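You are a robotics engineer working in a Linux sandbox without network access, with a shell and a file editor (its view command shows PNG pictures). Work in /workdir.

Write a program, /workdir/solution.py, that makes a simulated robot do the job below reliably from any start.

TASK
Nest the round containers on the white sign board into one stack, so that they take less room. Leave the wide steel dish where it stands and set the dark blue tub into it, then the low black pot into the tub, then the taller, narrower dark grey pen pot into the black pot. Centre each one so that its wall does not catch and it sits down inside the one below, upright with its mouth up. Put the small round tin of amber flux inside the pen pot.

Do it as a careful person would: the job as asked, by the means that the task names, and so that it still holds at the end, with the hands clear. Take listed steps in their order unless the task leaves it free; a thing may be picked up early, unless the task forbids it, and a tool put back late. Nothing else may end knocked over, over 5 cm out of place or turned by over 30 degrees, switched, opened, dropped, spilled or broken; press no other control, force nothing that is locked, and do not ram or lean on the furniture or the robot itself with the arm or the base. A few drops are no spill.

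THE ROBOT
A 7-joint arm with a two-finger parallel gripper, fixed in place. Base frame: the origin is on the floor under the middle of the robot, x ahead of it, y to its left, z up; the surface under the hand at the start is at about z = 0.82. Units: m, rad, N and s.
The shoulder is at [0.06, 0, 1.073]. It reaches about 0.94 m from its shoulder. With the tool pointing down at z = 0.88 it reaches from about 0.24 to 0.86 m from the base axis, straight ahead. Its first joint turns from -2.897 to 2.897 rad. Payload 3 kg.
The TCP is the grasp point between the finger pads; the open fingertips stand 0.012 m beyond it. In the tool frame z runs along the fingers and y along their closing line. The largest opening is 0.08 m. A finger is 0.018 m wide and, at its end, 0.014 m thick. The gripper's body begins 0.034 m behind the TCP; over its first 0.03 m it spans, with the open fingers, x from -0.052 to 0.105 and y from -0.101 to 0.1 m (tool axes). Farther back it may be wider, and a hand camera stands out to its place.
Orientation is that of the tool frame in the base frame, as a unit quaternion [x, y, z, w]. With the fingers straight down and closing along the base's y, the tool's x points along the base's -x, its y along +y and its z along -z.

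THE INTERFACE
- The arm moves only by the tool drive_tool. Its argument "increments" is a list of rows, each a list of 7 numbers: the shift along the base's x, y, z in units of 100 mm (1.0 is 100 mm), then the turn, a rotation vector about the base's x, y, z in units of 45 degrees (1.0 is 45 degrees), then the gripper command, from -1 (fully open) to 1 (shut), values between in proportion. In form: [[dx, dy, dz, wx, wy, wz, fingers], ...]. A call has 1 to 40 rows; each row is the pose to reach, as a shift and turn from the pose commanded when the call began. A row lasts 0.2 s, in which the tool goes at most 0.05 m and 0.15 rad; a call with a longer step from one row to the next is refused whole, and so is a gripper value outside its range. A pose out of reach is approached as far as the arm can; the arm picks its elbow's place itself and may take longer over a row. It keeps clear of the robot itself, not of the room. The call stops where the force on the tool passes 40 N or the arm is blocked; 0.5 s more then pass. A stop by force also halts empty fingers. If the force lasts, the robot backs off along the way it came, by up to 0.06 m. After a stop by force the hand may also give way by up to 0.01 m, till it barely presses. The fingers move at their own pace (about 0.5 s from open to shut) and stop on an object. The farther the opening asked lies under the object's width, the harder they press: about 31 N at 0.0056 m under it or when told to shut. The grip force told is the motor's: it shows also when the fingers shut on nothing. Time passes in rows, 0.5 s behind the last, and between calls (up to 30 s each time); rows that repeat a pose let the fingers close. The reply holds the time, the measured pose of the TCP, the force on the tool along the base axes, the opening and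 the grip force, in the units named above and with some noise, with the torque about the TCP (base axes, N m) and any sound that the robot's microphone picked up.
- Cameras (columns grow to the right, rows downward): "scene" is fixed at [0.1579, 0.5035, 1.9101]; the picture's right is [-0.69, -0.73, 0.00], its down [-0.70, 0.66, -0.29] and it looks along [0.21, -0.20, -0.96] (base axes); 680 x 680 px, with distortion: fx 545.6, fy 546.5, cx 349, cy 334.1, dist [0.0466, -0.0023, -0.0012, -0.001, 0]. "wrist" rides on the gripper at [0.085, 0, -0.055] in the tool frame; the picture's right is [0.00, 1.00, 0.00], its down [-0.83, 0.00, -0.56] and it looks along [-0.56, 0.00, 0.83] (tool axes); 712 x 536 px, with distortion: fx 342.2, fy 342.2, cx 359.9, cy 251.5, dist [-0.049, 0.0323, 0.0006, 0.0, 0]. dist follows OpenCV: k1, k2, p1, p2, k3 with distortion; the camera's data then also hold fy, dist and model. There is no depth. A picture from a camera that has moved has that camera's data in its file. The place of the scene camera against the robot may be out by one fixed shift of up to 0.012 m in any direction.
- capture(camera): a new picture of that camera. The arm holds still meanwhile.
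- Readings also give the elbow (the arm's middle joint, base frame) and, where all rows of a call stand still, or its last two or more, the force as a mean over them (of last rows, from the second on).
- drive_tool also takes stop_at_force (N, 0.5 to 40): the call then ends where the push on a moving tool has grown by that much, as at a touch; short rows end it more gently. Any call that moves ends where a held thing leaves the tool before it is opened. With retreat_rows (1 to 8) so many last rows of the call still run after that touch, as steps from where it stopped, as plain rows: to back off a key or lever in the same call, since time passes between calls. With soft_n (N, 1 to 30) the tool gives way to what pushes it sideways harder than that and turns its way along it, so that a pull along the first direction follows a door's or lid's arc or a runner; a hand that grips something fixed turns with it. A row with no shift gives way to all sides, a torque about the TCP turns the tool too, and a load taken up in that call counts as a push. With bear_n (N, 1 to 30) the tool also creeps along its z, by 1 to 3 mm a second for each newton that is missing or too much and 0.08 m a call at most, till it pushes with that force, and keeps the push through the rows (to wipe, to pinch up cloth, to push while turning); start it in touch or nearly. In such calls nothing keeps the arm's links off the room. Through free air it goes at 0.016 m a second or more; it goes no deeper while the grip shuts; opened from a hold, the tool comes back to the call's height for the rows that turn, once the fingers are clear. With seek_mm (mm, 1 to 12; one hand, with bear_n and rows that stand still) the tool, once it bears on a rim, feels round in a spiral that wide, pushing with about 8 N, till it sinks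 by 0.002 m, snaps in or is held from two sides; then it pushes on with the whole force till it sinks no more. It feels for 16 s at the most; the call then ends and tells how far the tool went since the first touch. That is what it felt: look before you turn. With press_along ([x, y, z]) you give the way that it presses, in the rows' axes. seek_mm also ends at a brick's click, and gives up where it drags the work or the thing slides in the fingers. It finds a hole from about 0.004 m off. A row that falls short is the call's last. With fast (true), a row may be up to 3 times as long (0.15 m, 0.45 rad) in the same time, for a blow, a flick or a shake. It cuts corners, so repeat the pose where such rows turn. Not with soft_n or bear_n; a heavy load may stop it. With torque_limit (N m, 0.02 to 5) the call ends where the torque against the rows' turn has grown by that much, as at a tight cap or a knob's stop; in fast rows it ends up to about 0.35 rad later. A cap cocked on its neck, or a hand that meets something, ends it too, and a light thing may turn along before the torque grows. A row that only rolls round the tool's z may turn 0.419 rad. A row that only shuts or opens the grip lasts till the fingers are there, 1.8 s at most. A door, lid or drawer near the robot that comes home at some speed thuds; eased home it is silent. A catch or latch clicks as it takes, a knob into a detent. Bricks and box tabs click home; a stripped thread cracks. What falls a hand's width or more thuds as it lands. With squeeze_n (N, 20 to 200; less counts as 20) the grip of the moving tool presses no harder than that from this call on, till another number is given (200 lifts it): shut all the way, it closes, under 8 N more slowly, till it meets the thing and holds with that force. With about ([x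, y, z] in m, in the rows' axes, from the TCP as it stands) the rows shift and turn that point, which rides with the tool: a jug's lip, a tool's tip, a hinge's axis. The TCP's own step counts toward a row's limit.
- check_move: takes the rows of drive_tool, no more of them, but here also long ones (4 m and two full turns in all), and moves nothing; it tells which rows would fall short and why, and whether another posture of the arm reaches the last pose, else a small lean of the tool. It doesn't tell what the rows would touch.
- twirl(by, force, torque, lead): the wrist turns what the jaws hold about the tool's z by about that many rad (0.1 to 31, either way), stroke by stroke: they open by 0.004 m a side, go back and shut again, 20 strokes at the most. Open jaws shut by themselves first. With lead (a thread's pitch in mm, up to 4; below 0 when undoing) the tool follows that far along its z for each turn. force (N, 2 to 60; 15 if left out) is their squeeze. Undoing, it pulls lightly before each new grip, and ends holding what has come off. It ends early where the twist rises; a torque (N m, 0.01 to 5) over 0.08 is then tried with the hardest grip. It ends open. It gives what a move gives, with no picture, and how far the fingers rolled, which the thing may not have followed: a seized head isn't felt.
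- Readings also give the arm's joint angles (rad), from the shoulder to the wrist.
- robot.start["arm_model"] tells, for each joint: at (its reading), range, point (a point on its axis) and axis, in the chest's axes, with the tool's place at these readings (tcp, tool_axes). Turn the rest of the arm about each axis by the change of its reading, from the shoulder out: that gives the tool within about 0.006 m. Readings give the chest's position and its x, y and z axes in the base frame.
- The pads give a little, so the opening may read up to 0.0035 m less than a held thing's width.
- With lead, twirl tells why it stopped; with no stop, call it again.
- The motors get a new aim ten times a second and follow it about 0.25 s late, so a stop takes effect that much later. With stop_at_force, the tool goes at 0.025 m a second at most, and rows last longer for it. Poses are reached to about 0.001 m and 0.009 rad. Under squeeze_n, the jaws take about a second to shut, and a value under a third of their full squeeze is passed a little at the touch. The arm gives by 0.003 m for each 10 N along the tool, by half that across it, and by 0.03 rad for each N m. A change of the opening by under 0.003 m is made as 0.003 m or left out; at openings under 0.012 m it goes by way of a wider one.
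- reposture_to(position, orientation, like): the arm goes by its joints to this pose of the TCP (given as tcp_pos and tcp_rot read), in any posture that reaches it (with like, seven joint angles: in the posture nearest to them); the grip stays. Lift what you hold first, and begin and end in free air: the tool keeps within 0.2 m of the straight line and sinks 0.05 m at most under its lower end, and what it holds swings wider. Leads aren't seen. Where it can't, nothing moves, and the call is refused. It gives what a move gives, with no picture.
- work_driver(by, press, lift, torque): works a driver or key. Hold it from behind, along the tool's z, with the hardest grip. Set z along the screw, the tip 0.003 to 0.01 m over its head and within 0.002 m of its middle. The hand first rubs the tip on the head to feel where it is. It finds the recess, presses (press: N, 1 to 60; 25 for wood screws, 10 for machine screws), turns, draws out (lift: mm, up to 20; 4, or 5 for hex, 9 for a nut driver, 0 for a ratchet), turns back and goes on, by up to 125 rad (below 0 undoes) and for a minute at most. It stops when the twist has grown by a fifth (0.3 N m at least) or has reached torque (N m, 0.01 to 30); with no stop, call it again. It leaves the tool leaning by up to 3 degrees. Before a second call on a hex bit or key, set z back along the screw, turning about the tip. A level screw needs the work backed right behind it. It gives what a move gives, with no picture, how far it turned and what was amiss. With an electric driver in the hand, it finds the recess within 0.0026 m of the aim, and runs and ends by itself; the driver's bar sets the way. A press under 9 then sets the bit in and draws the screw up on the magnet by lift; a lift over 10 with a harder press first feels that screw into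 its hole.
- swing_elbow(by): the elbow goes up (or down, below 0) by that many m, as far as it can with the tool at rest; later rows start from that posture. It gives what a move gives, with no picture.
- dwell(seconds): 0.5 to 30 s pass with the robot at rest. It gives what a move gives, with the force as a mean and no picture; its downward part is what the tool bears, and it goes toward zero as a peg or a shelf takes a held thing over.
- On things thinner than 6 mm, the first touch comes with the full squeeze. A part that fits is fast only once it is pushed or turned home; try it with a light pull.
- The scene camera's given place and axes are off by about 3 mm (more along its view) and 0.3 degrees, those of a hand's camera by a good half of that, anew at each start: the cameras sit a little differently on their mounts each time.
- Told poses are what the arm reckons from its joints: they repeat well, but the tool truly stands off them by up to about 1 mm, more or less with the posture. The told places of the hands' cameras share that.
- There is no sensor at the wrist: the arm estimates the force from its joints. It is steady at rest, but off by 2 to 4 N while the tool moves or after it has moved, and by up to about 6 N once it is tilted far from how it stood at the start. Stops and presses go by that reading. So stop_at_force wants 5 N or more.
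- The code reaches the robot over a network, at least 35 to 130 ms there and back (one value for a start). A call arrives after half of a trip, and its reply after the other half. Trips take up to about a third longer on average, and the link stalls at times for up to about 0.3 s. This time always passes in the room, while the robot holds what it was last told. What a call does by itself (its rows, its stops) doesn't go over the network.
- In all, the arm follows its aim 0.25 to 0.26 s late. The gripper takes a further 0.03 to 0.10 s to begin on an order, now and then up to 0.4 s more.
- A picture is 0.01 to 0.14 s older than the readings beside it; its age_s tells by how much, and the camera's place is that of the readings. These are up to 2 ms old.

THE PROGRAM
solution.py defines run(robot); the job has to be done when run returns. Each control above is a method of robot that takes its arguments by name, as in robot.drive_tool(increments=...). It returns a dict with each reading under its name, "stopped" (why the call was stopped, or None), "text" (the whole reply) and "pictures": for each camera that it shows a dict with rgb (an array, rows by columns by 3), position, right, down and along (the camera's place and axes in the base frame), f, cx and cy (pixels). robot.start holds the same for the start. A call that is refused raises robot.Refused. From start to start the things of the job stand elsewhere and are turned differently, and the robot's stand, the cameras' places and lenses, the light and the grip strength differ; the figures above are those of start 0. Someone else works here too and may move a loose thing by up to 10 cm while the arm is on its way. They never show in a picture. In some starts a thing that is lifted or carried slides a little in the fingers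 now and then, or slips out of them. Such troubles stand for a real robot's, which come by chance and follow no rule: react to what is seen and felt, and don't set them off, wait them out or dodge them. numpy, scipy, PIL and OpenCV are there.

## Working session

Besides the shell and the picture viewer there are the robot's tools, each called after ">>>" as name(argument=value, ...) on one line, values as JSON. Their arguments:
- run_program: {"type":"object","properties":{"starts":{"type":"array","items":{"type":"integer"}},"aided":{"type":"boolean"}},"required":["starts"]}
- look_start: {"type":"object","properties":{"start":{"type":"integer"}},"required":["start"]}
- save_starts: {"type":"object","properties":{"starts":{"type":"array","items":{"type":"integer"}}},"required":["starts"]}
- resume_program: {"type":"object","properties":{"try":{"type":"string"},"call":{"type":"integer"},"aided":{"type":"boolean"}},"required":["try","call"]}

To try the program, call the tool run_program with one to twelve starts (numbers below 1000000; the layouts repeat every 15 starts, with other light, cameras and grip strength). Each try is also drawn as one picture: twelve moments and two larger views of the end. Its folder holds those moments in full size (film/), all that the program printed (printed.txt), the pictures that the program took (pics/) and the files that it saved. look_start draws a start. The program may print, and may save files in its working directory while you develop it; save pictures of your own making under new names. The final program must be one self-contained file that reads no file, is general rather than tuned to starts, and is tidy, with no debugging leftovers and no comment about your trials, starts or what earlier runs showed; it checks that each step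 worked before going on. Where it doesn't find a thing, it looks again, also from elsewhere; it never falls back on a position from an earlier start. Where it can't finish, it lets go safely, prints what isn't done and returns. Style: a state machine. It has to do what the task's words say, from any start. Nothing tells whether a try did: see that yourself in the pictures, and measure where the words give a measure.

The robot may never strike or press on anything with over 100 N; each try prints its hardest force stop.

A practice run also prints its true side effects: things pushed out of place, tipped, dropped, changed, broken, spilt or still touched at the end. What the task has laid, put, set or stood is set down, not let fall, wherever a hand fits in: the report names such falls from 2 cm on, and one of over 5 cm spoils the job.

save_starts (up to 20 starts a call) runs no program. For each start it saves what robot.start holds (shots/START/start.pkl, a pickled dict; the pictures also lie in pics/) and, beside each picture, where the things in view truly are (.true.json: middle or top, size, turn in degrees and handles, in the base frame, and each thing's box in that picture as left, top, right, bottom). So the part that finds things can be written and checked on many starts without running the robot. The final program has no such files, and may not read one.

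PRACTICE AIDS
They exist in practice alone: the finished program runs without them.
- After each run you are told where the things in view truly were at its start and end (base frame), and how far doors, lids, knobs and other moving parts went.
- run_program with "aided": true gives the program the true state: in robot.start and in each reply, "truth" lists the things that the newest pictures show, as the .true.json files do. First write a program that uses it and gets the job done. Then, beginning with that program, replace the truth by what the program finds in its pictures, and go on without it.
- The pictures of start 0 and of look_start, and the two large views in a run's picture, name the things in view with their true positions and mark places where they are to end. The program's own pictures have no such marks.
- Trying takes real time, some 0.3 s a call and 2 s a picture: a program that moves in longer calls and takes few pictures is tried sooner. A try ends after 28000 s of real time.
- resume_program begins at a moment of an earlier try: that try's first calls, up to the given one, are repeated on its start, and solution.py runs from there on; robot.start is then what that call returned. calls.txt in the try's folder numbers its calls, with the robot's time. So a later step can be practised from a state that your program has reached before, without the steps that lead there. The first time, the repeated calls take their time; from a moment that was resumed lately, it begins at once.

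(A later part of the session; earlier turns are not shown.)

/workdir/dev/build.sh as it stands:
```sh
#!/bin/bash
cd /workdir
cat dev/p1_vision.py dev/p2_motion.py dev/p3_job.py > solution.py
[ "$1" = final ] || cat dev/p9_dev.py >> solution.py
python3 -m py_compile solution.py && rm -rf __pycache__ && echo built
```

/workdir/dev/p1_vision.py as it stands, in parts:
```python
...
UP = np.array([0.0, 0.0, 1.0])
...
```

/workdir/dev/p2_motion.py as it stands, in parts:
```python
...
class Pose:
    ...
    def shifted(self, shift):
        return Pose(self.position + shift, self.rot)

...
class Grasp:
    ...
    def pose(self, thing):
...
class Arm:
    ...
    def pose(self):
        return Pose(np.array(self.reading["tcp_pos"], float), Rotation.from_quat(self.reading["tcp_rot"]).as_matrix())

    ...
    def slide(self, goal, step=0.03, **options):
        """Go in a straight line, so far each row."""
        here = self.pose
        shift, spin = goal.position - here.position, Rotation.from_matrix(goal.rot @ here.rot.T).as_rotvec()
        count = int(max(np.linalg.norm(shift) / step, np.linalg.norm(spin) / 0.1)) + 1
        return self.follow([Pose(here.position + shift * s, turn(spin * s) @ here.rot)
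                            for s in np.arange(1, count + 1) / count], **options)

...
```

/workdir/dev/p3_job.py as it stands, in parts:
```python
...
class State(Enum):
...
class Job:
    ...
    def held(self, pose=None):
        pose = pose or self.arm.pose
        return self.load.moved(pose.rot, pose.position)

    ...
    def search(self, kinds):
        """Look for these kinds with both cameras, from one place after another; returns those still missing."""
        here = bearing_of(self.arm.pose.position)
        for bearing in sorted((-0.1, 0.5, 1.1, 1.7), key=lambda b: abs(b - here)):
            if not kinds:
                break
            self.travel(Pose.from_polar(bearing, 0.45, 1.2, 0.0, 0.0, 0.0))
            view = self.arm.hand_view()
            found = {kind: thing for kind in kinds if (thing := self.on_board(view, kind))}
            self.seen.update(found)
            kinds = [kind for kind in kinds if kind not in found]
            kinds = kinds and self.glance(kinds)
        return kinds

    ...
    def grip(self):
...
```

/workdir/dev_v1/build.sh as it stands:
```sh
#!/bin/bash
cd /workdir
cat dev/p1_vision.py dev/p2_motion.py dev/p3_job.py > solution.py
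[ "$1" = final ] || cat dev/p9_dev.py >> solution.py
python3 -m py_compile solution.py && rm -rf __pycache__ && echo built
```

>>> resume_program(try="018_start7", call=21, aided=true)

```text
start 7: the program ran to its end; ended at 30 s after 3 calls; force stops 0; side effects: none; picture: runs/020_start7/film.png
truly, at the start (base frame, m): blue plastic tub middle [0.463, 0.131, 0.844], turned -55.0 degrees; steel parts dish middle [0.366, 0.281, 0.841], turned -48.0 degrees; black scrap pot middle [0.708, 0.443, 0.847], turned 22.0 degrees; pen pot middle [0.115, 0.648, 0.869], turned 138.0 degrees; tin of rosin flux middle [0.46, 0.762, 0.828], turned -135.0 degrees; black smartphone side button middle [0.532, 0.437, 0.825], slid to -0.0 (shut 0.0, open 0.001); self-adhesive light strip middle [0.688, 0.066, 0.829], its own corners [[0.67, 0.041, 0.821], [0.838, 0.407, 0.823], [0.838, 0.407, 0.829], [0.672, 0.036, 0.821]], 98% lying open; blue backing liner middle [0.689, 0.067, 0.829], its own corners [[0.63, 0.023, 0.826], [0.837, 0.408, 0.823], [0.837, 0.408, 0.829], [0.632, 0.02, 0.822]], 99% lying open; curled blue liner scrap middle [0.618, -0.046, 0.834], its own corners [[0.693, -0.073, 0.837], [0.618, -0.002, 0.829], [0.619, 0.002, 0.827], [0.689, -0.07, 0.837]], 66% lying open; black smartphone middle [0.506, 0.474, 0.825], turned -89.0 degrees
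truly, at the end (base frame, m): blue plastic tub middle [0.364, 0.279, 0.857], turned -31.0 degrees; steel parts dish middle [0.366, 0.281, 0.841], turned -48.0 degrees; black scrap pot middle [0.708, 0.443, 0.847], turned 22.0 degrees; pen pot middle [0.115, 0.648, 0.869], turned 138.0 degrees; tin of rosin flux middle [0.46, 0.762, 0.828], turned -135.0 degrees; black smartphone side button middle [0.532, 0.437, 0.825], slid to -0.0 (shut 0.0, open 0.001); black smartphone middle [0.506, 0.474, 0.825], turned -89.0 degrees; self-adhesive light strip middle [0.688, 0.066, 0.829], its own corners [[0.67, 0.041, 0.821], [0.838, 0.407, 0.823], [0.838, 0.407, 0.829], [0.672, 0.036, 0.821]], 98% lying open; blue backing liner middle [0.689, 0.067, 0.829], its own corners [[0.63, 0.023, 0.826], [0.837, 0.408, 0.823], [0.837, 0.408, 0.829], [0.632, 0.02, 0.822]], 99% lying open; curled blue liner scrap middle [0.618, -0.046, 0.834], its own corners [[0.693, -0.073, 0.837], [0.618, -0.002, 0.829], [0.619, 0.002, 0.827], [0.689, -0.07, 0.837]], 66% lying open; silver foil pouch middle [0.568, 0.585, 0.825]
truly, parts that move: black smartphone side button slides from 0 (shut) to 1 (open) mm: -0 at the start, -0 to -0 on the way, -0 at the end
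mv [0.4003 0.2263 0.9491] -> [0.4004, 0.2261, 0.9491] [-0.274, 0.933, 0.221, -0.071] F [-0.9, 0.5, -0.3] T [-0.33, -0.25, -0.2] w 0.0065 34.7 None t 26.9 []
mv [0.4003 0.2263 0.9491] -> [0.4004, 0.2261, 0.9491] [-0.273, 0.934, 0.22, -0.071] F [-0.8, 0.5, 0.3] T [-0.33, -0.24, -0.22] w 0.0598 0.0 None t 28.7 []
mv [0.4003 0.2263 1.0291] -> [0.4009, 0.2261, 1.0288] [-0.273, 0.934, 0.22, -0.071] F [-2.0, 0.6, 0.7] T [-0.33, -0.21, -0.35] w 0.0598 0.1 None t 29.8 []
```

```bash
cd /workdir; cat dev/p1_vision.py dev/p2_motion.py dev/p3_job.py > solution.py; cat >> solution.py <<'EOF'


class Control(Job):
    def lower(self):
        self.arm.slide(self.arm.pose.shifted(UP * 0.02))
        print("letting go with the foot at", self.held().foot)
        self.load = None
        self.arm.grip(0.06)
        self.arm.slide(self.arm.pose.shifted(UP * 0.1))
        return State.END


def run(robot):
    Control(robot).run()
EOF
```

```text
(no output)
```

>>> run_program(starts=[7], aided=true)

```text
start 7: the program ran to its end; ended at 30 s after 24 calls; force stops 0; side effects: none; picture: runs/021_start7/film.png
truly, at the start (base frame, m): blue plastic tub middle [0.463, 0.131, 0.844], turned -55.0 degrees; steel parts dish middle [0.366, 0.281, 0.841], turned -48.0 degrees; black scrap pot middle [0.708, 0.443, 0.847], turned 22.0 degrees; pen pot middle [0.115, 0.648, 0.869], turned 138.0 degrees; tin of rosin flux middle [0.46, 0.762, 0.828], turned -135.0 degrees; black smartphone side button middle [0.532, 0.437, 0.825], slid to -0.0 (shut 0.0, open 0.001); self-adhesive light strip middle [0.688, 0.066, 0.829], its own corners [[0.67, 0.041, 0.821], [0.838, 0.407, 0.823], [0.838, 0.407, 0.829], [0.672, 0.036, 0.821]], 98% lying open; blue backing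 liner middle [0.689, 0.067, 0.829], its own corners [[0.63, 0.023, 0.826], [0.837, 0.408, 0.823], [0.837, 0.408, 0.829], [0.632, 0.02, 0.822]], 99% lying open; curled blue liner scrap middle [0.618, -0.046, 0.834], its own corners [[0.693, -0.073, 0.837], [0.618, -0.002, 0.829], [0.619, 0.002, 0.827], [0.689, -0.07, 0.837]], 66% lying open; black smartphone middle [0.506, 0.474, 0.825], turned -89.0 degrees
truly, at the end (base frame, m): blue plastic tub middle [0.367, 0.279, 0.857], turned -31.0 degrees; steel parts dish middle [0.366, 0.281, 0.841], turned -48.0 degrees; black scrap pot middle [0.708, 0.443, 0.847], turned 22.0 degrees; pen pot middle [0.115, 0.648, 0.869], turned 138.0 degrees; tin of rosin flux middle [0.46, 0.762, 0.828], turned -135.0 degrees; black smartphone side button middle [0.532, 0.437, 0.825], slid to -0.0 (shut 0.0, open 0.001); black smartphone middle [0.506, 0.474, 0.825], turned -89.0 degrees; self-adhesive light strip middle [0.688, 0.066, 0.829], its own corners [[0.67, 0.041, 0.821], [0.838, 0.407, 0.823], [0.838, 0.407, 0.829], [0.672, 0.036, 0.821]], 98% lying open; blue backing liner middle [0.689, 0.067, 0.829], its own corners [[0.63, 0.023, 0.826], [0.837, 0.408, 0.823], [0.837, 0.408, 0.829], [0.632, 0.02, 0.822]], 99% lying open; curled blue liner scrap middle [0.618, -0.046, 0.834], its own corners [[0.693, -0.073, 0.837], [0.618, -0.002, 0.829], [0.619, 0.002, 0.827], [0.689, -0.07, 0.837]], 66% lying open
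truly, parts that move: black smartphone side button slides from 0 (shut) to 1 (open) mm: -0 at the start, -0 to -0 on the way, -0 at the end
letting go with the foot at [0.36588426 0.28192793 0.90303657]
Not done: None. Still to be nested: blue tub, black pot, pen pot, tin of flux.
```

```bash
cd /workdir
sed -i 's/sorted((-0.1, 0.5, 1.1, 1.7), key/sorted((-0.6, 0.0, 0.6, 1.2, 1.7), key/' dev/p3_job.py; dev/build.sh; cat dev/sum.sh
```

```text
built
#!/bin/bash
# usage: sum.sh runprefix
for d in /workdir/runs/$1*; do echo "== $(basename $d): $(grep STATE $d/log.txt | awk '{printf "%s ", $2}' | sed 's/sight reach grip lift carry align lower release inspect/OK/g')"; grep TEXT $d/log.txt | cut -c1-200 | head -4; grep STOP $d/log.txt | grep -v "changed by as much" | sed 's/.*STOP/  STOP/' | head -4; done
```

>>> run_program(starts=[15,16,17,18,19,20,21,22,23,24,25,26], aided=true)

```text
start 15: the program ran to its end; ended at 193 s after 130 calls; force stops 0; side effects: none; picture: runs/022_start15/film.png
truly, at the start (base frame, m): blue plastic tub middle [0.636, 0.212, 0.843], turned -45.0 degrees; steel parts dish middle [0.426, 0.118, 0.842], turned 176.0 degrees; black scrap pot middle [0.728, 0.305, 0.847], turned -46.0 degrees; pen pot middle [0.146, 0.61, 0.869], turned -157.0 degrees; tin of rosin flux middle [0.442, 0.759, 0.828], turned 101.0 degrees; curled blue liner scrap middle [0.689, -0.046, 0.834], its own corners [[0.764, -0.073, 0.837], [0.689, -0.002, 0.829], [0.69, 0.002, 0.827], [0.76, -0.07, 0.837]], 66% lying open
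truly, at the end (base frame, m): blue plastic tub middle [0.424, 0.119, 0.858], turned -34.0 degrees; steel parts dish middle [0.426, 0.118, 0.842], turned 177.0 degrees; black scrap pot middle [0.423, 0.116, 0.866], turned -45.0 degrees; pen pot middle [0.423, 0.116, 0.913], turned 129.0 degrees; tin of rosin flux middle [0.424, 0.116, 0.876], turned -40.0 degrees; curled blue liner scrap middle [0.689, -0.046, 0.834], its own corners [[0.764, -0.073, 0.837], [0.689, -0.002, 0.829], [0.69, 0.002, 0.827], [0.76, -0.07, 0.837]], 66% lying open
truly, parts that move: black smartphone side button slides from 0 (shut) to 1 (open) mm: -0 at the start, -0 to -0 on the way, -0 at the end
Done: the tub, the black pot and the pen pot are nested in the dish, with the tin inside.

start 16: the program ran to its end; ended at 164 s after 107 calls; force stops 0; side effects: none; picture: runs/022_start16/film.png
truly, at the start (base frame, m): blue plastic tub middle [0.503, 0.056, 0.844], turned -167.0 degrees; steel parts dish middle [0.263, 0.293, 0.841], turned 151.0 degrees; black scrap pot middle [0.713, 0.382, 0.847], turned -154.0 degrees; pen pot middle [0.402, 0.411, 0.869], turned 109.0 degrees; tin of rosin flux middle [0.41, 0.774, 0.828], turned 89.0 degrees
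truly, at the end (base frame, m): blue plastic tub middle [0.263, 0.29, 0.857], turned -136.0 degrees; steel parts dish middle [0.263, 0.293, 0.841], turned 151.0 degrees; black scrap pot middle [0.261, 0.29, 0.865], turned -107.0 degrees; pen pot middle [0.262, 0.29, 0.912], turned 154.0 degrees; tin of rosin flux middle [0.262, 0.29, 0.875], turned -169.0 degrees
truly, parts that move: black smartphone side button slides from 0 (shut) to 1 (open) mm: -0 at the start, -0 to -0 on the way, -0 at the end
Done: the tub, the black pot and the pen pot are nested in the dish, with the tin inside.

start 17: the program ran to its end; ended at 206 s after 141 calls; force stops 0; side effects: none; picture: runs/022_start17/film.png
truly, at the start (base frame, m): blue plastic tub middle [0.54, 0.106, 0.845], turned 46.0 degrees; steel parts dish middle [0.35, 0.228, 0.842], turned -156.0 degrees; black scrap pot middle [0.735, 0.389, 0.847], turned -34.0 degrees; pen pot middle [0.213, 0.536, 0.87], turned -170.0 degrees; tin of rosin flux middle [0.24, 0.704, 0.828], turned -59.0 degrees
truly, at the end (base frame, m): blue plastic tub middle [0.35, 0.23, 0.859], turned 89.0 degrees; steel parts dish middle [0.35, 0.228, 0.842], turned -156.0 degrees; black scrap pot middle [0.353, 0.229, 0.866], turned -48.0 degrees; pen pot middle [0.353, 0.229, 0.912], turned 133.0 degrees; tin of rosin flux middle [0.352, 0.231, 0.875], turned -112.0 degrees; black smartphone side button middle [0.567, 0.472, 0.825], slid to -0.0 (shut 0.0, open 0.001); black smartphone middle [0.542, 0.509, 0.825], turned -89.0 degrees
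truly, parts that move: black smartphone side button slides from 0 (shut) to 1 (open) mm: -0 at the start, -0 to -0 on the way, -0 at the end
Done: the tub, the black pot and the pen pot are nested in the dish, with the tin inside.

start 18: the program ran to its end; ended at 144 s after 96 calls; force stops 0; side effects: none; picture: runs/022_start18/film.png
truly, at the start (base frame, m): blue plastic tub middle [0.53, 0.207, 0.843], turned -121.0 degrees; steel parts dish middle [0.334, 0.337, 0.841], turned -137.0 degrees; black scrap pot middle [0.761, 0.535, 0.847], turned -139.0 degrees; pen pot middle [0.207, 0.566, 0.87], turned -177.0 degrees; tin of rosin flux middle [0.414, 0.762, 0.828], turned -65.0 degrees; curled blue liner scrap middle [0.618, -0.045, 0.834], its own corners [[0.693, -0.073, 0.837], [0.618, -0.002, 0.829], [0.619, 0.002, 0.827], [0.689, -0.07, 0.837]], 66% lying open
truly, at the end (base frame, m): blue plastic tub middle [0.331, 0.338, 0.857], turned -90.0 degrees; steel parts dish middle [0.334, 0.337, 0.841], turned -137.0 degrees; black scrap pot middle [0.333, 0.335, 0.865], turned 155.0 degrees; pen pot middle [0.333, 0.335, 0.912], turned 156.0 degrees; tin of rosin flux middle [0.333, 0.334, 0.875], turned -170.0 degrees; black smartphone middle [0.506, 0.474, 0.825], turned -89.0 degrees; black smartphone side button middle [0.532, 0.437, 0.825], slid to -0.0 (shut 0.0, open 0.001)
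truly, parts that move: black smartphone side button slides from 0 (shut) to 1 (open) mm: -0 at the start, -0 to -0 on the way, -0 at the end
Done: the tub, the black pot and the pen pot are nested in the dish, with the tin inside.

start 19: the program ran to its end; ended at 214 s after 146 calls; force stops 1, the hardest at 40 N; side effects: parts dish was pushed out of place; picture: runs/022_start19/film.png
truly, at the start (base frame, m): blue plastic tub middle [0.616, 0.355, 0.844], turned 49.0 degrees; steel parts dish middle [0.324, 0.415, 0.842], turned 21.0 degrees; black scrap pot middle [0.51, 0.536, 0.847], turned 63.0 degrees; pen pot middle [0.138, 0.573, 0.869], turned 70.0 degrees; tin of rosin flux middle [-0.007, 0.865, 0.828], turned -101.0 degrees
truly, at the end (base frame, m): blue plastic tub middle [0.202, 0.455, 0.858], turned 67.0 degrees; steel parts dish middle [0.204, 0.454, 0.842], turned -38.0 degrees; black scrap pot middle [0.205, 0.456, 0.866], turned 105.0 degrees; pen pot middle [0.205, 0.456, 0.912], turned 59.0 degrees; tin of rosin flux middle [0.206, 0.457, 0.875], turned 146.0 degrees; black smartphone middle [0.323, 0.693, 0.825], turned -44.0 degrees
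truly, parts that move: black smartphone side button slides from 0 (shut) to 1 (open) mm: -0 at the start, -0 to -0 on the way, -0 at the end
Done: the tub, the black pot and the pen pot are nested in the dish, with the tin inside.

start 20: the program ran to its end; ended at 132 s after 92 calls; force stops 0; side effects: none; picture: runs/022_start20/film.png
truly, at the start (base frame, m): blue plastic tub middle [0.364, 0.326, 0.843], turned -101.0 degrees; steel parts dish middle [0.182, 0.5, 0.842], turned 76.0 degrees; black scrap pot middle [0.663, 0.585, 0.847], turned -140.0 degrees; pen pot middle [0.07, 0.695, 0.87], turned 96.0 degrees; tin of rosin flux middle [0.325, 0.767, 0.828], turned 71.0 degrees
truly, at the end (base frame, m): blue plastic tub middle [0.18, 0.5, 0.858], turned -59.0 degrees; steel parts dish middle [0.182, 0.5, 0.842], turned 76.0 degrees; black scrap pot middle [0.182, 0.5, 0.866], turned -159.0 degrees; pen pot middle [0.182, 0.5, 0.912], turned 88.0 degrees; tin of rosin flux middle [0.181, 0.501, 0.875], turned 67.0 degrees; black smartphone middle [0.436, 0.544, 0.825], turned -89.0 degrees; black smartphone side button middle [0.461, 0.507, 0.825], slid to -0.0 (shut 0.0, open 0.001)
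truly, parts that move: black smartphone side button slides from 0 (shut) to 1 (open) mm: -0 at the start, -0 to -0 on the way, -0 at the end
Done: the tub, the black pot and the pen pot are nested in the dish, with the tin inside.

start 21: the program ran to its end; ended at 150 s after 100 calls; force stops 0; side effects: none; picture: runs/022_start21/film.png
truly, at the start (base frame, m): blue plastic tub middle [0.629, 0.036, 0.844], turned -104.0 degrees; steel parts dish middle [0.386, 0.356, 0.841], turned 153.0 degrees; black scrap pot middle [0.784, 0.293, 0.847], turned 38.0 degrees; pen pot middle [0.259, 0.263, 0.869], turned -52.0 degrees; tin of rosin flux middle [0.446, 0.763, 0.828], turned -180.0 degrees; curled blue liner scrap middle [0.724, -0.081, 0.834], its own corners [[0.799, -0.109, 0.837], [0.724, -0.038, 0.829], [0.726, -0.033, 0.827], [0.795, -0.105, 0.837]], 66% lying open; self-adhesive light strip middle [0.795, 0.031, 0.829], its own corners [[0.776, 0.005, 0.821], [0.944, 0.372, 0.823], [0.944, 0.372, 0.829], [0.778, 0.001, 0.821]], 98% lying open; blue backing liner middle [0.795, 0.032, 0.829], its own corners [[0.736, -0.012, 0.826], [0.943, 0.372, 0.823], [0.943, 0.372, 0.829], [0.738, -0.015, 0.822]], 99% lying open
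truly, at the end (base frame, m): blue plastic tub middle [0.385, 0.359, 0.857], turned -103.0 degrees; steel parts dish middle [0.386, 0.356, 0.841], turned 153.0 degrees; black scrap pot middle [0.383, 0.357, 0.865], turned 11.0 degrees; pen pot middle [0.383, 0.355, 0.911], turned -99.0 degrees; tin of rosin flux middle [0.385, 0.351, 0.874], turned 79.0 degrees; black smartphone middle [0.613, 0.438, 0.825], turned -89.0 degrees
truly, parts that move: black smartphone side button slides from 0 (shut) to 1 (open) mm: -0 at the start, -0 to -0 on the way, -0 at the end
Done: the tub, the black pot and the pen pot are nested in the dish, with the tin inside.

start 22: the program ran to its end; ended at 141 s after 94 calls; force stops 0; side effects: none; picture: runs/022_start22/film.png
truly, at the start (base frame, m): blue plastic tub middle [0.463, 0.131, 0.844], turned -55.0 degrees; steel parts dish middle [0.366, 0.281, 0.841], turned -48.0 degrees; black scrap pot middle [0.708, 0.443, 0.847], turned 22.0 degrees; pen pot middle [0.115, 0.648, 0.869], turned 138.0 degrees; tin of rosin flux middle [0.46, 0.762, 0.828], turned -135.0 degrees; curled blue liner scrap middle [0.618, -0.046, 0.834], its own corners [[0.693, -0.073, 0.837], [0.618, -0.002, 0.829], [0.619, 0.002, 0.827], [0.689, -0.07, 0.837]], 66% lying open
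truly, at the end (base frame, m): blue plastic tub middle [0.365, 0.282, 0.857], turned -32.0 degrees; steel parts dish middle [0.365, 0.281, 0.841], turned -47.0 degrees; black scrap pot middle [0.366, 0.28, 0.865], turned 10.0 degrees; pen pot middle [0.367, 0.28, 0.912], turned 93.0 degrees; tin of rosin flux middle [0.368, 0.278, 0.875], turned 108.0 degrees; black smartphone side button middle [0.532, 0.437, 0.825], slid to -0.0 (shut 0.0, open 0.001); black smartphone middle [0.506, 0.474, 0.825], turned -89.0 degrees
truly, parts that move: black smartphone side button slides from 0 (shut) to 1 (open) mm: -0 at the start, -0 to -0 on the way, -0 at the end
Done: the tub, the black pot and the pen pot are nested in the dish, with the tin inside.

start 23: the program ran to its end; ended at 143 s after 93 calls; force stops 0; side effects: none; picture: runs/022_start23/film.png
truly, at the start (base frame, m): blue plastic tub middle [0.606, 0.077, 0.843], turned 70.0 degrees; steel parts dish middle [0.24, 0.243, 0.841], turned -155.0 degrees; black scrap pot middle [0.73, 0.25, 0.847], turned 38.0 degrees; pen pot middle [0.145, 0.434, 0.869], turned -93.0 degrees; tin of rosin flux middle [0.27, 0.645, 0.828], turned -136.0 degrees
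truly, at the end (base frame, m): blue plastic tub middle [0.242, 0.246, 0.857], turned 26.0 degrees; steel parts dish middle [0.24, 0.244, 0.841], turned -155.0 degrees; black scrap pot middle [0.242, 0.243, 0.865], turned 124.0 degrees; pen pot middle [0.242, 0.243, 0.912], turned 162.0 degrees; tin of rosin flux middle [0.237, 0.244, 0.874], turned 115.0 degrees; black smartphone middle [0.577, 0.403, 0.825], turned -89.0 degrees
truly, parts that move: black smartphone side button slides from 0 (shut) to 1 (open) mm: -0 at the start, -0 to -0 on the way, -0 at the end
Done: the tub, the black pot and the pen pot are nested in the dish, with the tin inside.

start 24: the program ran to its end; ended at 154 s after 98 calls; force stops 0; side effects: none; picture: runs/022_start24/film.png
truly, at the start (base frame, m): blue plastic tub middle [0.479, 0.036, 0.844], turned 109.0 degrees; steel parts dish middle [0.26, 0.225, 0.842], turned 162.0 degrees; black scrap pot middle [0.59, 0.277, 0.847], turned 17.0 degrees; pen pot middle [0.142, 0.583, 0.869], turned 24.0 degrees; tin of rosin flux middle [0.305, 0.745, 0.828], turned 57.0 degrees
truly, at the end (base frame, m): blue plastic tub middle [0.26, 0.222, 0.858], turned -171.0 degrees; steel parts dish middle [0.26, 0.225, 0.842], turned 162.0 degrees; black scrap pot middle [0.259, 0.219, 0.866], turned 107.0 degrees; pen pot middle [0.258, 0.219, 0.913], turned -90.0 degrees; tin of rosin flux middle [0.261, 0.221, 0.876], turned 178.0 degrees; black smartphone side button middle [0.532, 0.437, 0.825], slid to -0.0 (shut 0.0, open 0.001); black smartphone middle [0.506, 0.474, 0.825], turned -89.0 degrees
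truly, parts that move: black smartphone side button slides from 0 (shut) to 1 (open) mm: -0 at the start, -0 to -0 on the way, -0 at the end
Done: the tub, the black pot and the pen pot are nested in the dish, with the tin inside.

start 25: the program ran to its end; ended at 61 s after 44 calls; force stops 0; side effects: none; picture: runs/022_start25/film.png
truly, at the start (base frame, m): blue plastic tub middle [0.488, -0.28, 0.843], turned -92.0 degrees; steel parts dish middle [0.407, -0.033, 0.841], turned -156.0 degrees; black scrap pot middle [0.65, -0.25, 0.847], turned -90.0 degrees; pen pot middle [0.338, 0.213, 0.869], turned -6.0 degrees; tin of rosin flux middle [0.819, 0.27, 0.828], turned 80.0 degrees
truly, at the end (base frame, m): blue plastic tub middle [0.55, -0.293, 0.849], turned -70.0 degrees; steel parts dish middle [0.405, -0.027, 0.841], turned -151.0 degrees; black scrap pot middle [0.655, -0.248, 0.847], turned -92.0 degrees; pen pot middle [0.338, 0.213, 0.869], turned -6.0 degrees; tin of rosin flux middle [0.819, 0.27, 0.828], turned 80.0 degrees
truly, parts that move: black smartphone side button slides from 0 (shut) to 1 (open) mm: -0 at the start, -0 to -0 on the way, -0 at the end
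Not done: the blue tub wasn't found standing on the board. Still to be nested: blue tub, black pot, pen pot, tin of flux.

start 26: the program ran to its end; ended at 146 s after 93 calls; force stops 0; side effects: none; picture: runs/022_start26/film.png
truly, at the start (base frame, m): blue plastic tub middle [0.435, 0.04, 0.844], turned -126.0 degrees; steel parts dish middle [0.277, 0.213, 0.842], turned 180.0 degrees; black scrap pot middle [0.544, 0.233, 0.847], turned 1.0 degrees; pen pot middle [0.219, 0.673, 0.869], turned 123.0 degrees; tin of rosin flux middle [0.331, 0.806, 0.828], turned -69.0 degrees
truly, at the end (base frame, m): blue plastic tub middle [0.277, 0.215, 0.859], turned -65.0 degrees; steel parts dish middle [0.277, 0.213, 0.842], turned 180.0 degrees; black scrap pot middle [0.273, 0.212, 0.866], turned -41.0 degrees; pen pot middle [0.273, 0.212, 0.913], turned 10.0 degrees; tin of rosin flux middle [0.272, 0.211, 0.876], turned 114.0 degrees; black smartphone side button middle [0.532, 0.437, 0.825], slid to -0.0 (shut 0.0, open 0.001); black smartphone middle [0.506, 0.474, 0.825], turned -89.0 degrees
truly, parts that move: black smartphone side button slides from 0 (shut) to 1 (open) mm: -0 at the start, -0 to -0 on the way, -0 at the end
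Done: the tub, the black pot and the pen pot are nested in the dish, with the tin inside.
```

```bash
cd /workdir; dev/sum.sh 022; echo; grep -n -B6 -A8 "STOP.*40\|STOP the force" runs/022_start19/log.txt | cut -c1-230 | head -60
```

```text
== 022_start15: survey inspect OK sight reach grip lift carry recover inspect sight reach grip lift carry recover inspect OK OK OK park 
  STOP stopped in row 7: the held thing left the tool; the commanded pose is now the measured one
  STOP stopped in row 3: the held thing left the tool; the commanded pose is now the measured one
== 022_start16: survey inspect OK OK OK sight reach recover inspect OK park 
   TEXT ['heard: thud']
== 022_start17: survey inspect OK OK OK sight reach grip lift recover inspect sight reach grip lift carry recover inspect sight reach grip lift carry recover inspect OK park 
   TEXT ['heard: thud']
  STOP stopped in row 4: the held thing left the tool; the commanded pose is now the measured one
  STOP stopped in row 5: the held thing left the tool; the commanded pose is now the measured one
  STOP stopped in row 4: the held thing left the tool; the commanded pose is now the measured one
== 022_start18: survey inspect OK OK OK OK park 
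   TEXT ['heard: thud']
== 022_start19: survey inspect sight reach grip lift carry align put_back recover inspect sight reach grip lift carry put_back recover inspect OK OK OK OK park 
   TEXT ['stops so far: 1, the hardest at 40 N']
   TEXT ['stops so far: 1, the hardest at 40 N']
   TEXT ['stops so far: 1, the hardest at 40 N']
   TEXT ['stops so far: 1, the hardest at 40 N']
  STOP stopped in row 6: the force on the tool passed its limit at 40 N (the readings are from af
== 022_start20: survey inspect OK OK OK OK park 
== 022_start21: survey inspect OK OK OK OK park 
   TEXT ['heard: thud']
== 022_start22: survey inspect OK OK OK OK park 
== 022_start23: survey inspect OK OK OK OK park 
== 022_start24: survey inspect OK OK OK OK park 
== 022_start25: survey inspect sight reach grip lift carry align put_back recover inspect sight give_up park 
== 022_start26: survey inspect OK OK OK OK park 
   TEXT ['heard: thud']

62-   mv n=4  p=[0.664, 0.3188, 0.892] w=0.0037 F=[-0.5, -1.5, -3.1] q=[0.26, 0.76, 0.17, 1.41, 0.29, 1.23, -0.66] 
63-  TRUE blue tub [0.612, 0.36, 0.852] tilt 9 z [0.817, 0.888]
64-  FIT#12 lift blue tub sup=0.76 top=[0.6129 0.3587 0.8772] tilt=8.0 d=[  1.5   0.3 -15.8] err=[ 2.9 -3.9  2. ] ttilt=9
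65-  FIT#13 lift blue tub sup=0.68 top=[0.6122 0.3581 0.8765] tilt=7.3 d=[  0.8  -0.2 -16.5] err=[ 2.2 -4.1  1.2] ttilt=9
66-STATE carry blue tub t=61
67-   mv n=3  p=[0.6644, 0.3189, 0.9617] w=0.0035 F=[0.2, -0.7, -1.5] q=[0.26, 0.68, 0.18, 1.37, 0.28, 1.34, -0.62] 
68:   mv n=16  p=[0.5721, 0.3801, 0.962] w=0.0046 F=[-0.8, -1.7, -0.7] q=[0.34, 0.52, 0.23, 1.63, 0.33, 1.25, -0.65] STOP stopped in row 6: the force on the tool passed its limit at 40 N (the readings are from af
69-   TEXT ['stops so far: 1, the hardest at 40 N']
70-STATE put_back blue tub t=65
71-   mv n=5  p=[0.6665, 0.3184, 0.9195] w=0.0000 F=[-1.4, -1.8, -0.6] q=[0.22, 0.8, 0.2, 1.29, 0.35, 1.4, -0.72] 
72-   TEXT ['stops so far: 1, the hardest at 40 N']
73-   mv n=2  p=[0.666, 0.3183, 0.8973] w=0.0000 F=[0.3, -1.3, 0.0] q=[0.22, 0.82, 0.2, 1.31, 0.36, 1.35, -0.74] 
74-   TEXT ['stops so far: 1, the hardest at 40 N']
75-   mv n=17 5 p=[0.6673, 0.3184, 0.8636] w=0.0000 F=[-0.9, -0.8, 1.6] q=[0.22, 0.88, 0.2, 1.29, 0.35, 1.32, -0.76] 
76-   TEXT ['stops so far: 1, the hardest at 40 N']
```

```bash
cd /workdir; cut -c1-230 runs/022_start25/log.txt | sed 's/ q=\[[^]]*\]//' | head -70
```

```text
STATE survey blue tub t=0
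STATE inspect blue tub t=0
   mv n=14  p=[0.4028, -0.0233, 0.9711] w=0.0800 F=[1.5, 0.3, -0.2] 
  TRUE steel dish [0.407, -0.033, 0.841] tilt 0 z [0.82, 0.862] | blue tub [0.488, -0.28, 0.843] tilt 0 z [0.82, 0.867] | black pot [0.65, -0.25, 0.847] tilt 0 z [0.82, 0.874] | pen pot [0.338, 0.213, 0.869] tilt 0 z [0.82, 0.918]
  FIT#0 inspect steel dish sup=0.90 top=[ 0.4076 -0.0336  0.8632] tilt=0.5 d=[  4.6 -10.6   1.2] err=[ 0.5 -0.4  1.2] ttilt=0
STATE sight blue tub t=5
   mv n=10  p=[0.4846, -0.2682, 0.9565] w=0.0800 F=[1.2, 0.7, 0.6] 
  FIT#1 sight blue tub sup=1.00 top=[ 0.488  -0.2802  0.8675] tilt=0.2 d=[-0.  -0.2  0.5] err=[ 0.  -0.2  1. ] ttilt=0
STATE reach blue tub t=10
   mv n=5  p=[0.4272, -0.3443, 0.9362] w=0.0232 F=[2.2, 0.6, 0.1] 
   mv n=2  p=[0.426, -0.3456, 0.9166] w=0.0232 F=[0.8, -0.6, 0.2] 
   mv n=3  p=[0.4365, -0.336, 0.889] w=0.0232 F=[0.7, 0.2, 0.3] 
  FIT#2 reach blue tub sup=0.81 top=[ 0.4904 -0.2803  0.8664] tilt=0.1 d=[ 2.4 -0.1 -1. ] err=[ 2.3 -0.3 -0.1] ttilt=0
  grasp [-0.75 -1.    0.    0.  ] shift [ 1.5 -0.2 -1.9]
STATE grip blue tub t=14
   mv n=1  p=[0.4398, -0.3336, 0.8808] w=0.0232 F=[0.9, 0.2, 0.7] 
   mv n=5 7 p=[0.4455, -0.3277, 0.8664] w=0.0232 F=[0.7, 0.6, -0.2] 
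   mv n=3  p=[0.4455, -0.3276, 0.8667] w=0.0046 F=[1.6, 1.1, 0.6] 
STATE lift blue tub t=18
   mv n=4  p=[0.4455, -0.3275, 0.891] w=0.0046 F=[1.1, 0.1, 0.5] 
  TRUE blue tub [0.49, -0.28, 0.866] tilt 3 z [0.837, 0.894]
  FIT#3 lift blue tub sup=0.80 top=[ 0.4929 -0.2796  0.8893] tilt=3.0 d=[ 2.7 -0.3 -2.4] err=[ 1.9 -0.3 -0.1] ttilt=3
  FIT#4 lift blue tub sup=0.89 top=[ 0.4917 -0.2789  0.8888] tilt=2.3 d=[ 1.4  0.4 -2.9] err=[ 0.9  0.4 -0.7] ttilt=3
STATE carry blue tub t=20
   mv n=2  p=[0.4453, -0.3271, 0.9307] w=0.0046 F=[0.8, 0.4, -0.8] 
   mv n=9  p=[0.4117, -0.101, 0.932] w=0.0035 F=[0.7, 0.3, 0.4] 
STATE align blue tub t=23
  TRUE steel dish [0.405, -0.027, 0.841] tilt 0 z [0.82, 0.862] | blue tub [0.464, -0.043, 0.922] tilt 51 z [0.834, 1.01]
  FIT#5 align blue tub sup=0.46 top=[ 0.4078 -0.0347  0.9299] tilt=2.2 d=[ 0.4 -0.6 -2.5] err=[-57.    8.  -15.5] ttilt=51
  FIT#6 align blue tub sup=0.40 top=[ 0.4095 -0.0355  0.9334] tilt=7.5 d=[ 2.1 -1.4  1. ] err=[-56.6   5.4 -11.9] ttilt=51
STATE put_back blue tub t=23
   mv n=9  p=[0.4725, -0.3464, 0.9318] w=0.0035 F=[1.5, 1.5, 1.0] 
   mv n=2  p=[0.4722, -0.3447, 0.8916] w=0.0035 F=[1.6, -0.8, -0.2] 
   mv n=18 5 p=[0.4714, -0.3458, 0.8605] w=0.0035 F=[1.7, 0.3, 2.0] STOP stopped in row 18: the force on the tool changed by as much as was asked; the commanded po
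STATE recover blue tub t=31
   mv n=3  p=[0.4722, -0.345, 0.86] w=0.0226 F=[1.0, 0.8, 2.0] 
   mv n=3  p=[0.4678, -0.3628, 0.8952] w=0.0226 F=[0.8, 0.8, 0.3] 
STATE inspect blue tub t=34
   mv n=2  p=[0.4678, -0.3628, 0.9358] w=0.0800 F=[0.5, 0.8, 0.3] 
   mv n=13  p=[0.4071, -0.0333, 0.9722] w=0.0800 F=[0.3, 1.6, -0.9] 
  TRUE blue tub [0.55, -0.293, 0.849] tilt 5 z [0.818, 0.88] | black pot [0.655, -0.248, 0.847] tilt 0 z [0.82, 0.874]
  FIT#7 inspect blue tub sup=0.86 top=[ 0.4006 -0.0274  0.8726] tilt=0.4 d=[-7.1  6.3 -9.6] err=[-1.494e+02  2.658e+02  1.000e-01] ttilt=5
  FIT#8 inspect blue tub sup=0.58 top=[ 0.3967 -0.0222  0.8791] tilt=3.9 d=[ 5.   1.5 -3.1] err=[-154.2  269.5    6.7] ttilt=5
  FIT#9 inspect steel dish sup=0.93 top=[ 0.4065 -0.0275  0.8623] tilt=0.5 d=[-1.1  6.1 -0.9] err=[ 1.6 -0.3  0.3] ttilt=0
STATE sight blue tub t=38
   mv n=11  p=[0.5439, -0.283, 0.9561] w=0.0800 F=[0.4, 0.5, -0.3] 
   mv n=10  p=[0.4319, -0.2539, 1.2007] w=0.0800 F=[1.6, 0.6, -0.8] 
   mv n=10  p=[0.5094, 0.0006, 1.2003] w=0.0800 F=[1.0, -0.6, 0.5] 
   mv n=10  p=[0.4312, 0.2541, 1.1996] w=0.0800 F=[0.3, 0.2, -0.5] 
   mv n=10  p=[0.2233, 0.4189, 1.1994] w=0.0800 F=[0.8, 0.6, 0.7] 
   mv n=8  p=[0.0021, 0.446, 1.2009] w=0.0800 F=[0.9, 0.7, -0.4] 
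STATE give_up blue tub t=60
STATE park blue tub t=60
   mv n=2  p=[0.0025, 0.4464, 1.1494] w=0.0800 F=[1.1, -0.1, 1.4] 
```

```bash
cd /workdir; cut -c1-200 runs/022_start19/log.txt | sed 's/ q=\[[^]]*\]//' | grep -v TEXT | sed -n 1,90p; ls runs/022_start25 runs/022_start25/pics | head -40
```

```text
STATE survey blue tub t=0
STATE inspect blue tub t=0
   mv n=11  p=[0.3327, 0.415, 0.9708] w=0.0801 F=[0.1, -1.0, -0.6] 
  TRUE steel dish [0.324, 0.415, 0.842] tilt 1 z [0.819, 0.864] | blue tub [0.616, 0.355, 0.844] tilt 1 z [0.82, 0.869] | black pot [0.51, 0.536, 0.847] tilt 0 z [0.82, 0.874] | pen pot [0.138, 0.573,
  FIT#0 inspect steel dish sup=0.94 top=[0.3243 0.4161 0.8629] tilt=1.6 d=[-8.7  1.1  0.9] err=[-0.2  0.9 -0.1] ttilt=1
STATE sight blue tub t=5
   mv n=11  p=[0.6248, 0.3534, 0.9575] w=0.0801 F=[0.4, 1.5, -0.4] 
  FIT#1 sight blue tub sup=1.00 top=[0.6157 0.3545 0.8673] tilt=0.9 d=[0.7 0.5 0.3] err=[-0.5 -0.2 -0.2] ttilt=1
STATE reach blue tub t=10
   mv n=5  p=[0.6498, 0.2721, 0.9349] w=0.0231 F=[-1.2, 0.3, -0.8] 
   mv n=1  p=[0.6503, 0.2718, 0.9152] w=0.0231 F=[-1.6, -0.8, -0.2] 
   mv n=3  p=[0.6452, 0.2848, 0.8877] w=0.0231 F=[-1.6, -2.3, -0.9] 
  FIT#2 reach blue tub sup=0.90 top=[0.6165 0.3568 0.8668] tilt=1.1 d=[ 0.8  2.3 -0.6] err=[ 0.3  2.2 -0.7] ttilt=1
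  grasp [ 0.39 -1.    0.    0.  ] shift [ 1.4 -1.4 -2.5]
STATE grip blue tub t=14
   mv n=1  p=[0.6449, 0.2887, 0.8807] w=0.0231 F=[-1.6, -1.6, -0.3] 
   mv n=5 7 p=[0.6411, 0.2957, 0.8644] w=0.0231 F=[-1.2, -1.1, -0.1] 
   mv n=3  p=[0.6411, 0.2956, 0.8645] w=0.0044 F=[-1.5, -1.2, 0.2] 
STATE lift blue tub t=18
   mv n=4  p=[0.6411, 0.2959, 0.8893] w=0.0044 F=[-0.9, -1.2, -2.1] 
  TRUE blue tub [0.616, 0.356, 0.869] tilt 0 z [0.845, 0.893]
  FIT#3 lift blue tub sup=0.87 top=[0.6166 0.3583 0.8919] tilt=0.5 d=[0.6 1.5 1.2] err=[ 0.5  2.2 -0.6] ttilt=0
  FIT#4 lift blue tub sup=0.87 top=[0.6166 0.3583 0.8919] tilt=0.5 d=[0.6 1.6 1.2] err=[ 0.5  2.2 -0.6] ttilt=0
STATE carry blue tub t=20
   mv n=2  p=[0.6407, 0.2964, 0.9194] w=0.0044 F=[-1.3, -0.8, -2.2] 
   mv n=10  p=[0.3737, 0.3697, 0.929] w=0.0035 F=[0.9, -2.0, -1.7] 
STATE align blue tub t=24
  TRUE steel dish [0.204, 0.454, 0.842] tilt 1 z [0.819, 0.865] | blue tub [0.334, 0.415, 0.876] tilt 21 z [0.825, 0.928]
  FIT#5 align blue tub sup=0.38 top=[0.3265 0.4165 0.9206] tilt=8.9 d=[  1.3   0.7 -11.5] err=[-5.9 -1.8 21.3] ttilt=21
  FIT#6 align blue tub sup=0.31 top=[0.3279 0.4189 0.9194] tilt=8.6 d=[  2.7   3.1 -12.6] err=[-5.6  0.5 20.2] ttilt=21
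STATE put_back blue tub t=24
   mv n=11  p=[0.6485, 0.296, 0.92] w=0.0035 F=[-2.4, 0.2, -1.8] 
   mv n=2  p=[0.648, 0.2961, 0.8892] w=0.0035 F=[-1.9, 0.1, -0.2] 
   mv n=18 5 p=[0.6485, 0.2958, 0.8733] w=0.0035 F=[-1.9, -0.4, -0.6] STOP stopped in row 12: the force on the tool changed by as much as was asked; the co
STATE recover blue tub t=31
   mv n=3  p=[0.6485, 0.2958, 0.8733] w=0.0227 F=[-1.7, -0.1, -1.3] 
   mv n=3  p=[0.657, 0.2809, 0.909] w=0.0227 F=[-1.4, -0.8, -1.3] 
STATE inspect blue tub t=33
   mv n=2  p=[0.6568, 0.2812, 0.939] w=0.0799 F=[-1.2, -0.6, -2.0] 
   mv n=13  p=[0.3246, 0.4158, 0.9722] w=0.0799 F=[-0.8, 0.1, -0.3] 
  TRUE blue tub [0.613, 0.357, 0.844] tilt 1 z [0.819, 0.869]
  FIT#7 inspect blue tub sup=0.24 top=[0.3314 0.4215 0.8812] tilt=3.6 d=[ 6.6  5.1 -0.7] err=[-282.7   63.5   13.7] ttilt=1
  FIT#8 inspect steel dish sup=0.12 top=[0.3297 0.4171 0.8624] tilt=2.3 d=[ 5.3  1.  -0.5] err=[125.1 -37.4  -0.6] ttilt=1
   mv n=1  p=[0.3239, 0.4156, 0.9524] w=0.0799 F=[-1.2, -0.5, -0.6] 
   mv n=10  p=[0.2229, 0.4205, 1.2005] w=0.0799 F=[-1.9, 0.4, -2.0] 
   mv n=9  p=[0.2011, 0.4544, 0.9615] w=0.0799 F=[-0.9, -1.6, -0.8] 
  FIT#9 inspect steel dish sup=0.93 top=[0.2041 0.4553 0.8628] tilt=1.4 d=[ 1.1 -0.7  0.8] err=[-0.4  1.1 -0.2] ttilt=1
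STATE sight blue tub t=45
   mv n=16  p=[0.616, 0.3545, 0.9578] w=0.0799 F=[-1.5, 0.1, -0.9] 
  FIT#10 sight blue tub sup=1.00 top=[0.6127 0.3569 0.8675] tilt=0.9 d=[ 0.9 -0.4  0.5] err=[-0.5  0.1 -0. ] ttilt=1
STATE reach blue tub t=51
   mv n=6  p=[0.6842, 0.3024, 0.9351] w=0.0231 F=[-0.6, -0.3, -1.4] 
   mv n=2  p=[0.6843, 0.3029, 0.9146] w=0.0231 F=[0.0, 0.4, -1.1] 
   mv n=2  p=[0.6731, 0.3099, 0.8884] w=0.0231 F=[0.8, -1.2, -0.3] 
  FIT#11 reach blue tub sup=0.79 top=[0.6126 0.3582 0.868 ] tilt=0.4 d=[-0.2  1.4  0.5] err=[-0.5  1.4  0.5] ttilt=1
  grasp [ 0.92 -1.    0.    0.  ] shift [ 1.1 -1.4 -2.4]
STATE grip blue tub t=56
   mv n=1  p=[0.6719, 0.3143, 0.882] w=0.0231 F=[0.8, -1.6, -0.7] 
   mv n=5 7 p=[0.664, 0.3194, 0.8669] w=0.0231 F=[0.4, -0.5, 0.0] 
   mv n=3  p=[0.6647, 0.319, 0.8675] w=0.0044 F=[-0.1, -0.6, 1.5] 
STATE lift blue tub t=60
   mv n=4  p=[0.664, 0.3188, 0.892] w=0.0037 F=[-0.5, -1.5, -3.1] 
  TRUE blue tub [0.612, 0.36, 0.852] tilt 9 z [0.817, 0.888]
  FIT#12 lift blue tub sup=0.76 top=[0.6129 0.3587 0.8772] tilt=8.0 d=[  1.5   0.3 -15.8] err=[ 2.9 -3.9  2. ] ttilt=9
  FIT#13 lift blue tub sup=0.68 top=[0.6122 0.3581 0.8765] tilt=7.3 d=[  0.8  -0.2 -16.5] err=[ 2.2 -4.1  1.2] ttilt=9
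STATE carry blue tub t=61
   mv n=3  p=[0.6644, 0.3189, 0.9617] w=0.0035 F=[0.2, -0.7, -1.5] 
   mv n=16  p=[0.5721, 0.3801, 0.962] w=0.0046 F=[-0.8, -1.7, -0.7] STOP stopped in row 6: the force on the tool passed its limit at 40 N (the readings ar
STATE put_back blue tub t=65
   mv n=5  p=[0.6665, 0.3184, 0.9195] w=0.0000 F=[-1.4, -1.8, -0.6] 
   mv n=2  p=[0.666, 0.3183, 0.8973] w=0.0000 F=[0.3, -1.3, 0.0] 
   mv n=17 5 p=[0.6673, 0.3184, 0.8636] w=0.0000 F=[-0.9, -0.8, 1.6] 
STATE recover blue tub t=71
   mv n=3  p=[0.6673, 0.3184, 0.8636] w=0.0231 F=[-1.0, -0.8, 1.7] 
   mv n=3  p=[0.6854, 0.3047, 0.8964] w=0.0231 F=[-1.0, -0.6, -1.9] 
STATE inspect blue tub t=74
   mv n=2  p=[0.685, 0.3045, 0.9368] w=0.0794 F=[-2.0, -1.8, -1.2] 
   mv n=19  p=[0.2038, 0.4557, 0.9716] w=0.0794 F=[-1.1, -0.7, -1.1] 
  TRUE blue tub [0.565, 0.382, 0.845] tilt 1 z [0.819, 0.87]
  FIT#14 inspect blue tub sup=0.72 top=[0.2044 0.4511 0.8739] tilt=4.8 d=[-0.2 -4.4 -7.9] err=[-362.2   67.9    5.5] ttilt=1
  FIT#15 inspect blue tub sup=0.94 top=[0.2022 0.45   0.8736] tilt=2.3 d=[ 2.7 10.5 -8.2] err=[-363.4   67.3    5.1] ttilt=1
  FIT#16 inspect steel dish sup=0.97 top=[0.2037 0.456  0.8623] tilt=1.6 d=[-0.4  0.7 -0.5] err=[-0.8  1.8 -0.7] ttilt=1
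STATE sight blue tub t=80
   mv n=14  p=[0.5721, 0.3811, 0.9571] w=0.0794 F=[-1.9, 0.1, -1.1] 
  FIT#17 sight blue tub sup=1.00 top=[0.565  0.3825 0.8678] tilt=1.2 d=[0.  0.5 0.8] err=[ 0.1  0.  -0.7] ttilt=1
STATE reach blue tub t=85
   mv n=11  p=[0.6537, 0.3794, 0.9373] w=0.0231 F=[0.6, -2.2, -1.1] 
   mv n=2  p=[0.6535, 0.3794, 0.9165] w=0.0231 F=[0.3, -0.2, -0.2] 
   mv n=2  p=[0.6416, 0.3788, 0.89] w=0.0231 F=[0.2, -1.6, 0.4] 
  FIT#18 reach blue tub sup=0.98 top=[0.5647 0.382  0.8679] tilt=0.8 d=[-0.3 -0.5  0. ] err=[-0.3 -0.3 -0.6] ttilt=1
runs/022_start25:
calls.txt
film
film.png
fits.pkl
log.txt
pics
printed.txt
solution.py

runs/022_start25/pics:
000_scene.json
000_scene.png
000_wrist.json
000_wrist.png
003_wrist.json
003_wrist.png
004_scene.json
004_scene.png
006_wrist.json
006_wrist.png
011_wrist.json
011_wrist.png
017_wrist.json
017_wrist.png
021_wrist.json
021_wrist.png
031_wrist.json
031_wrist.png
032_scene.json
032_scene.png
034_wrist.json
034_wrist.png
037_wrist.json
037_wrist.png
038_scene.json
038_scene.png
040_wrist.json
040_wrist.png
041_scene.json
```

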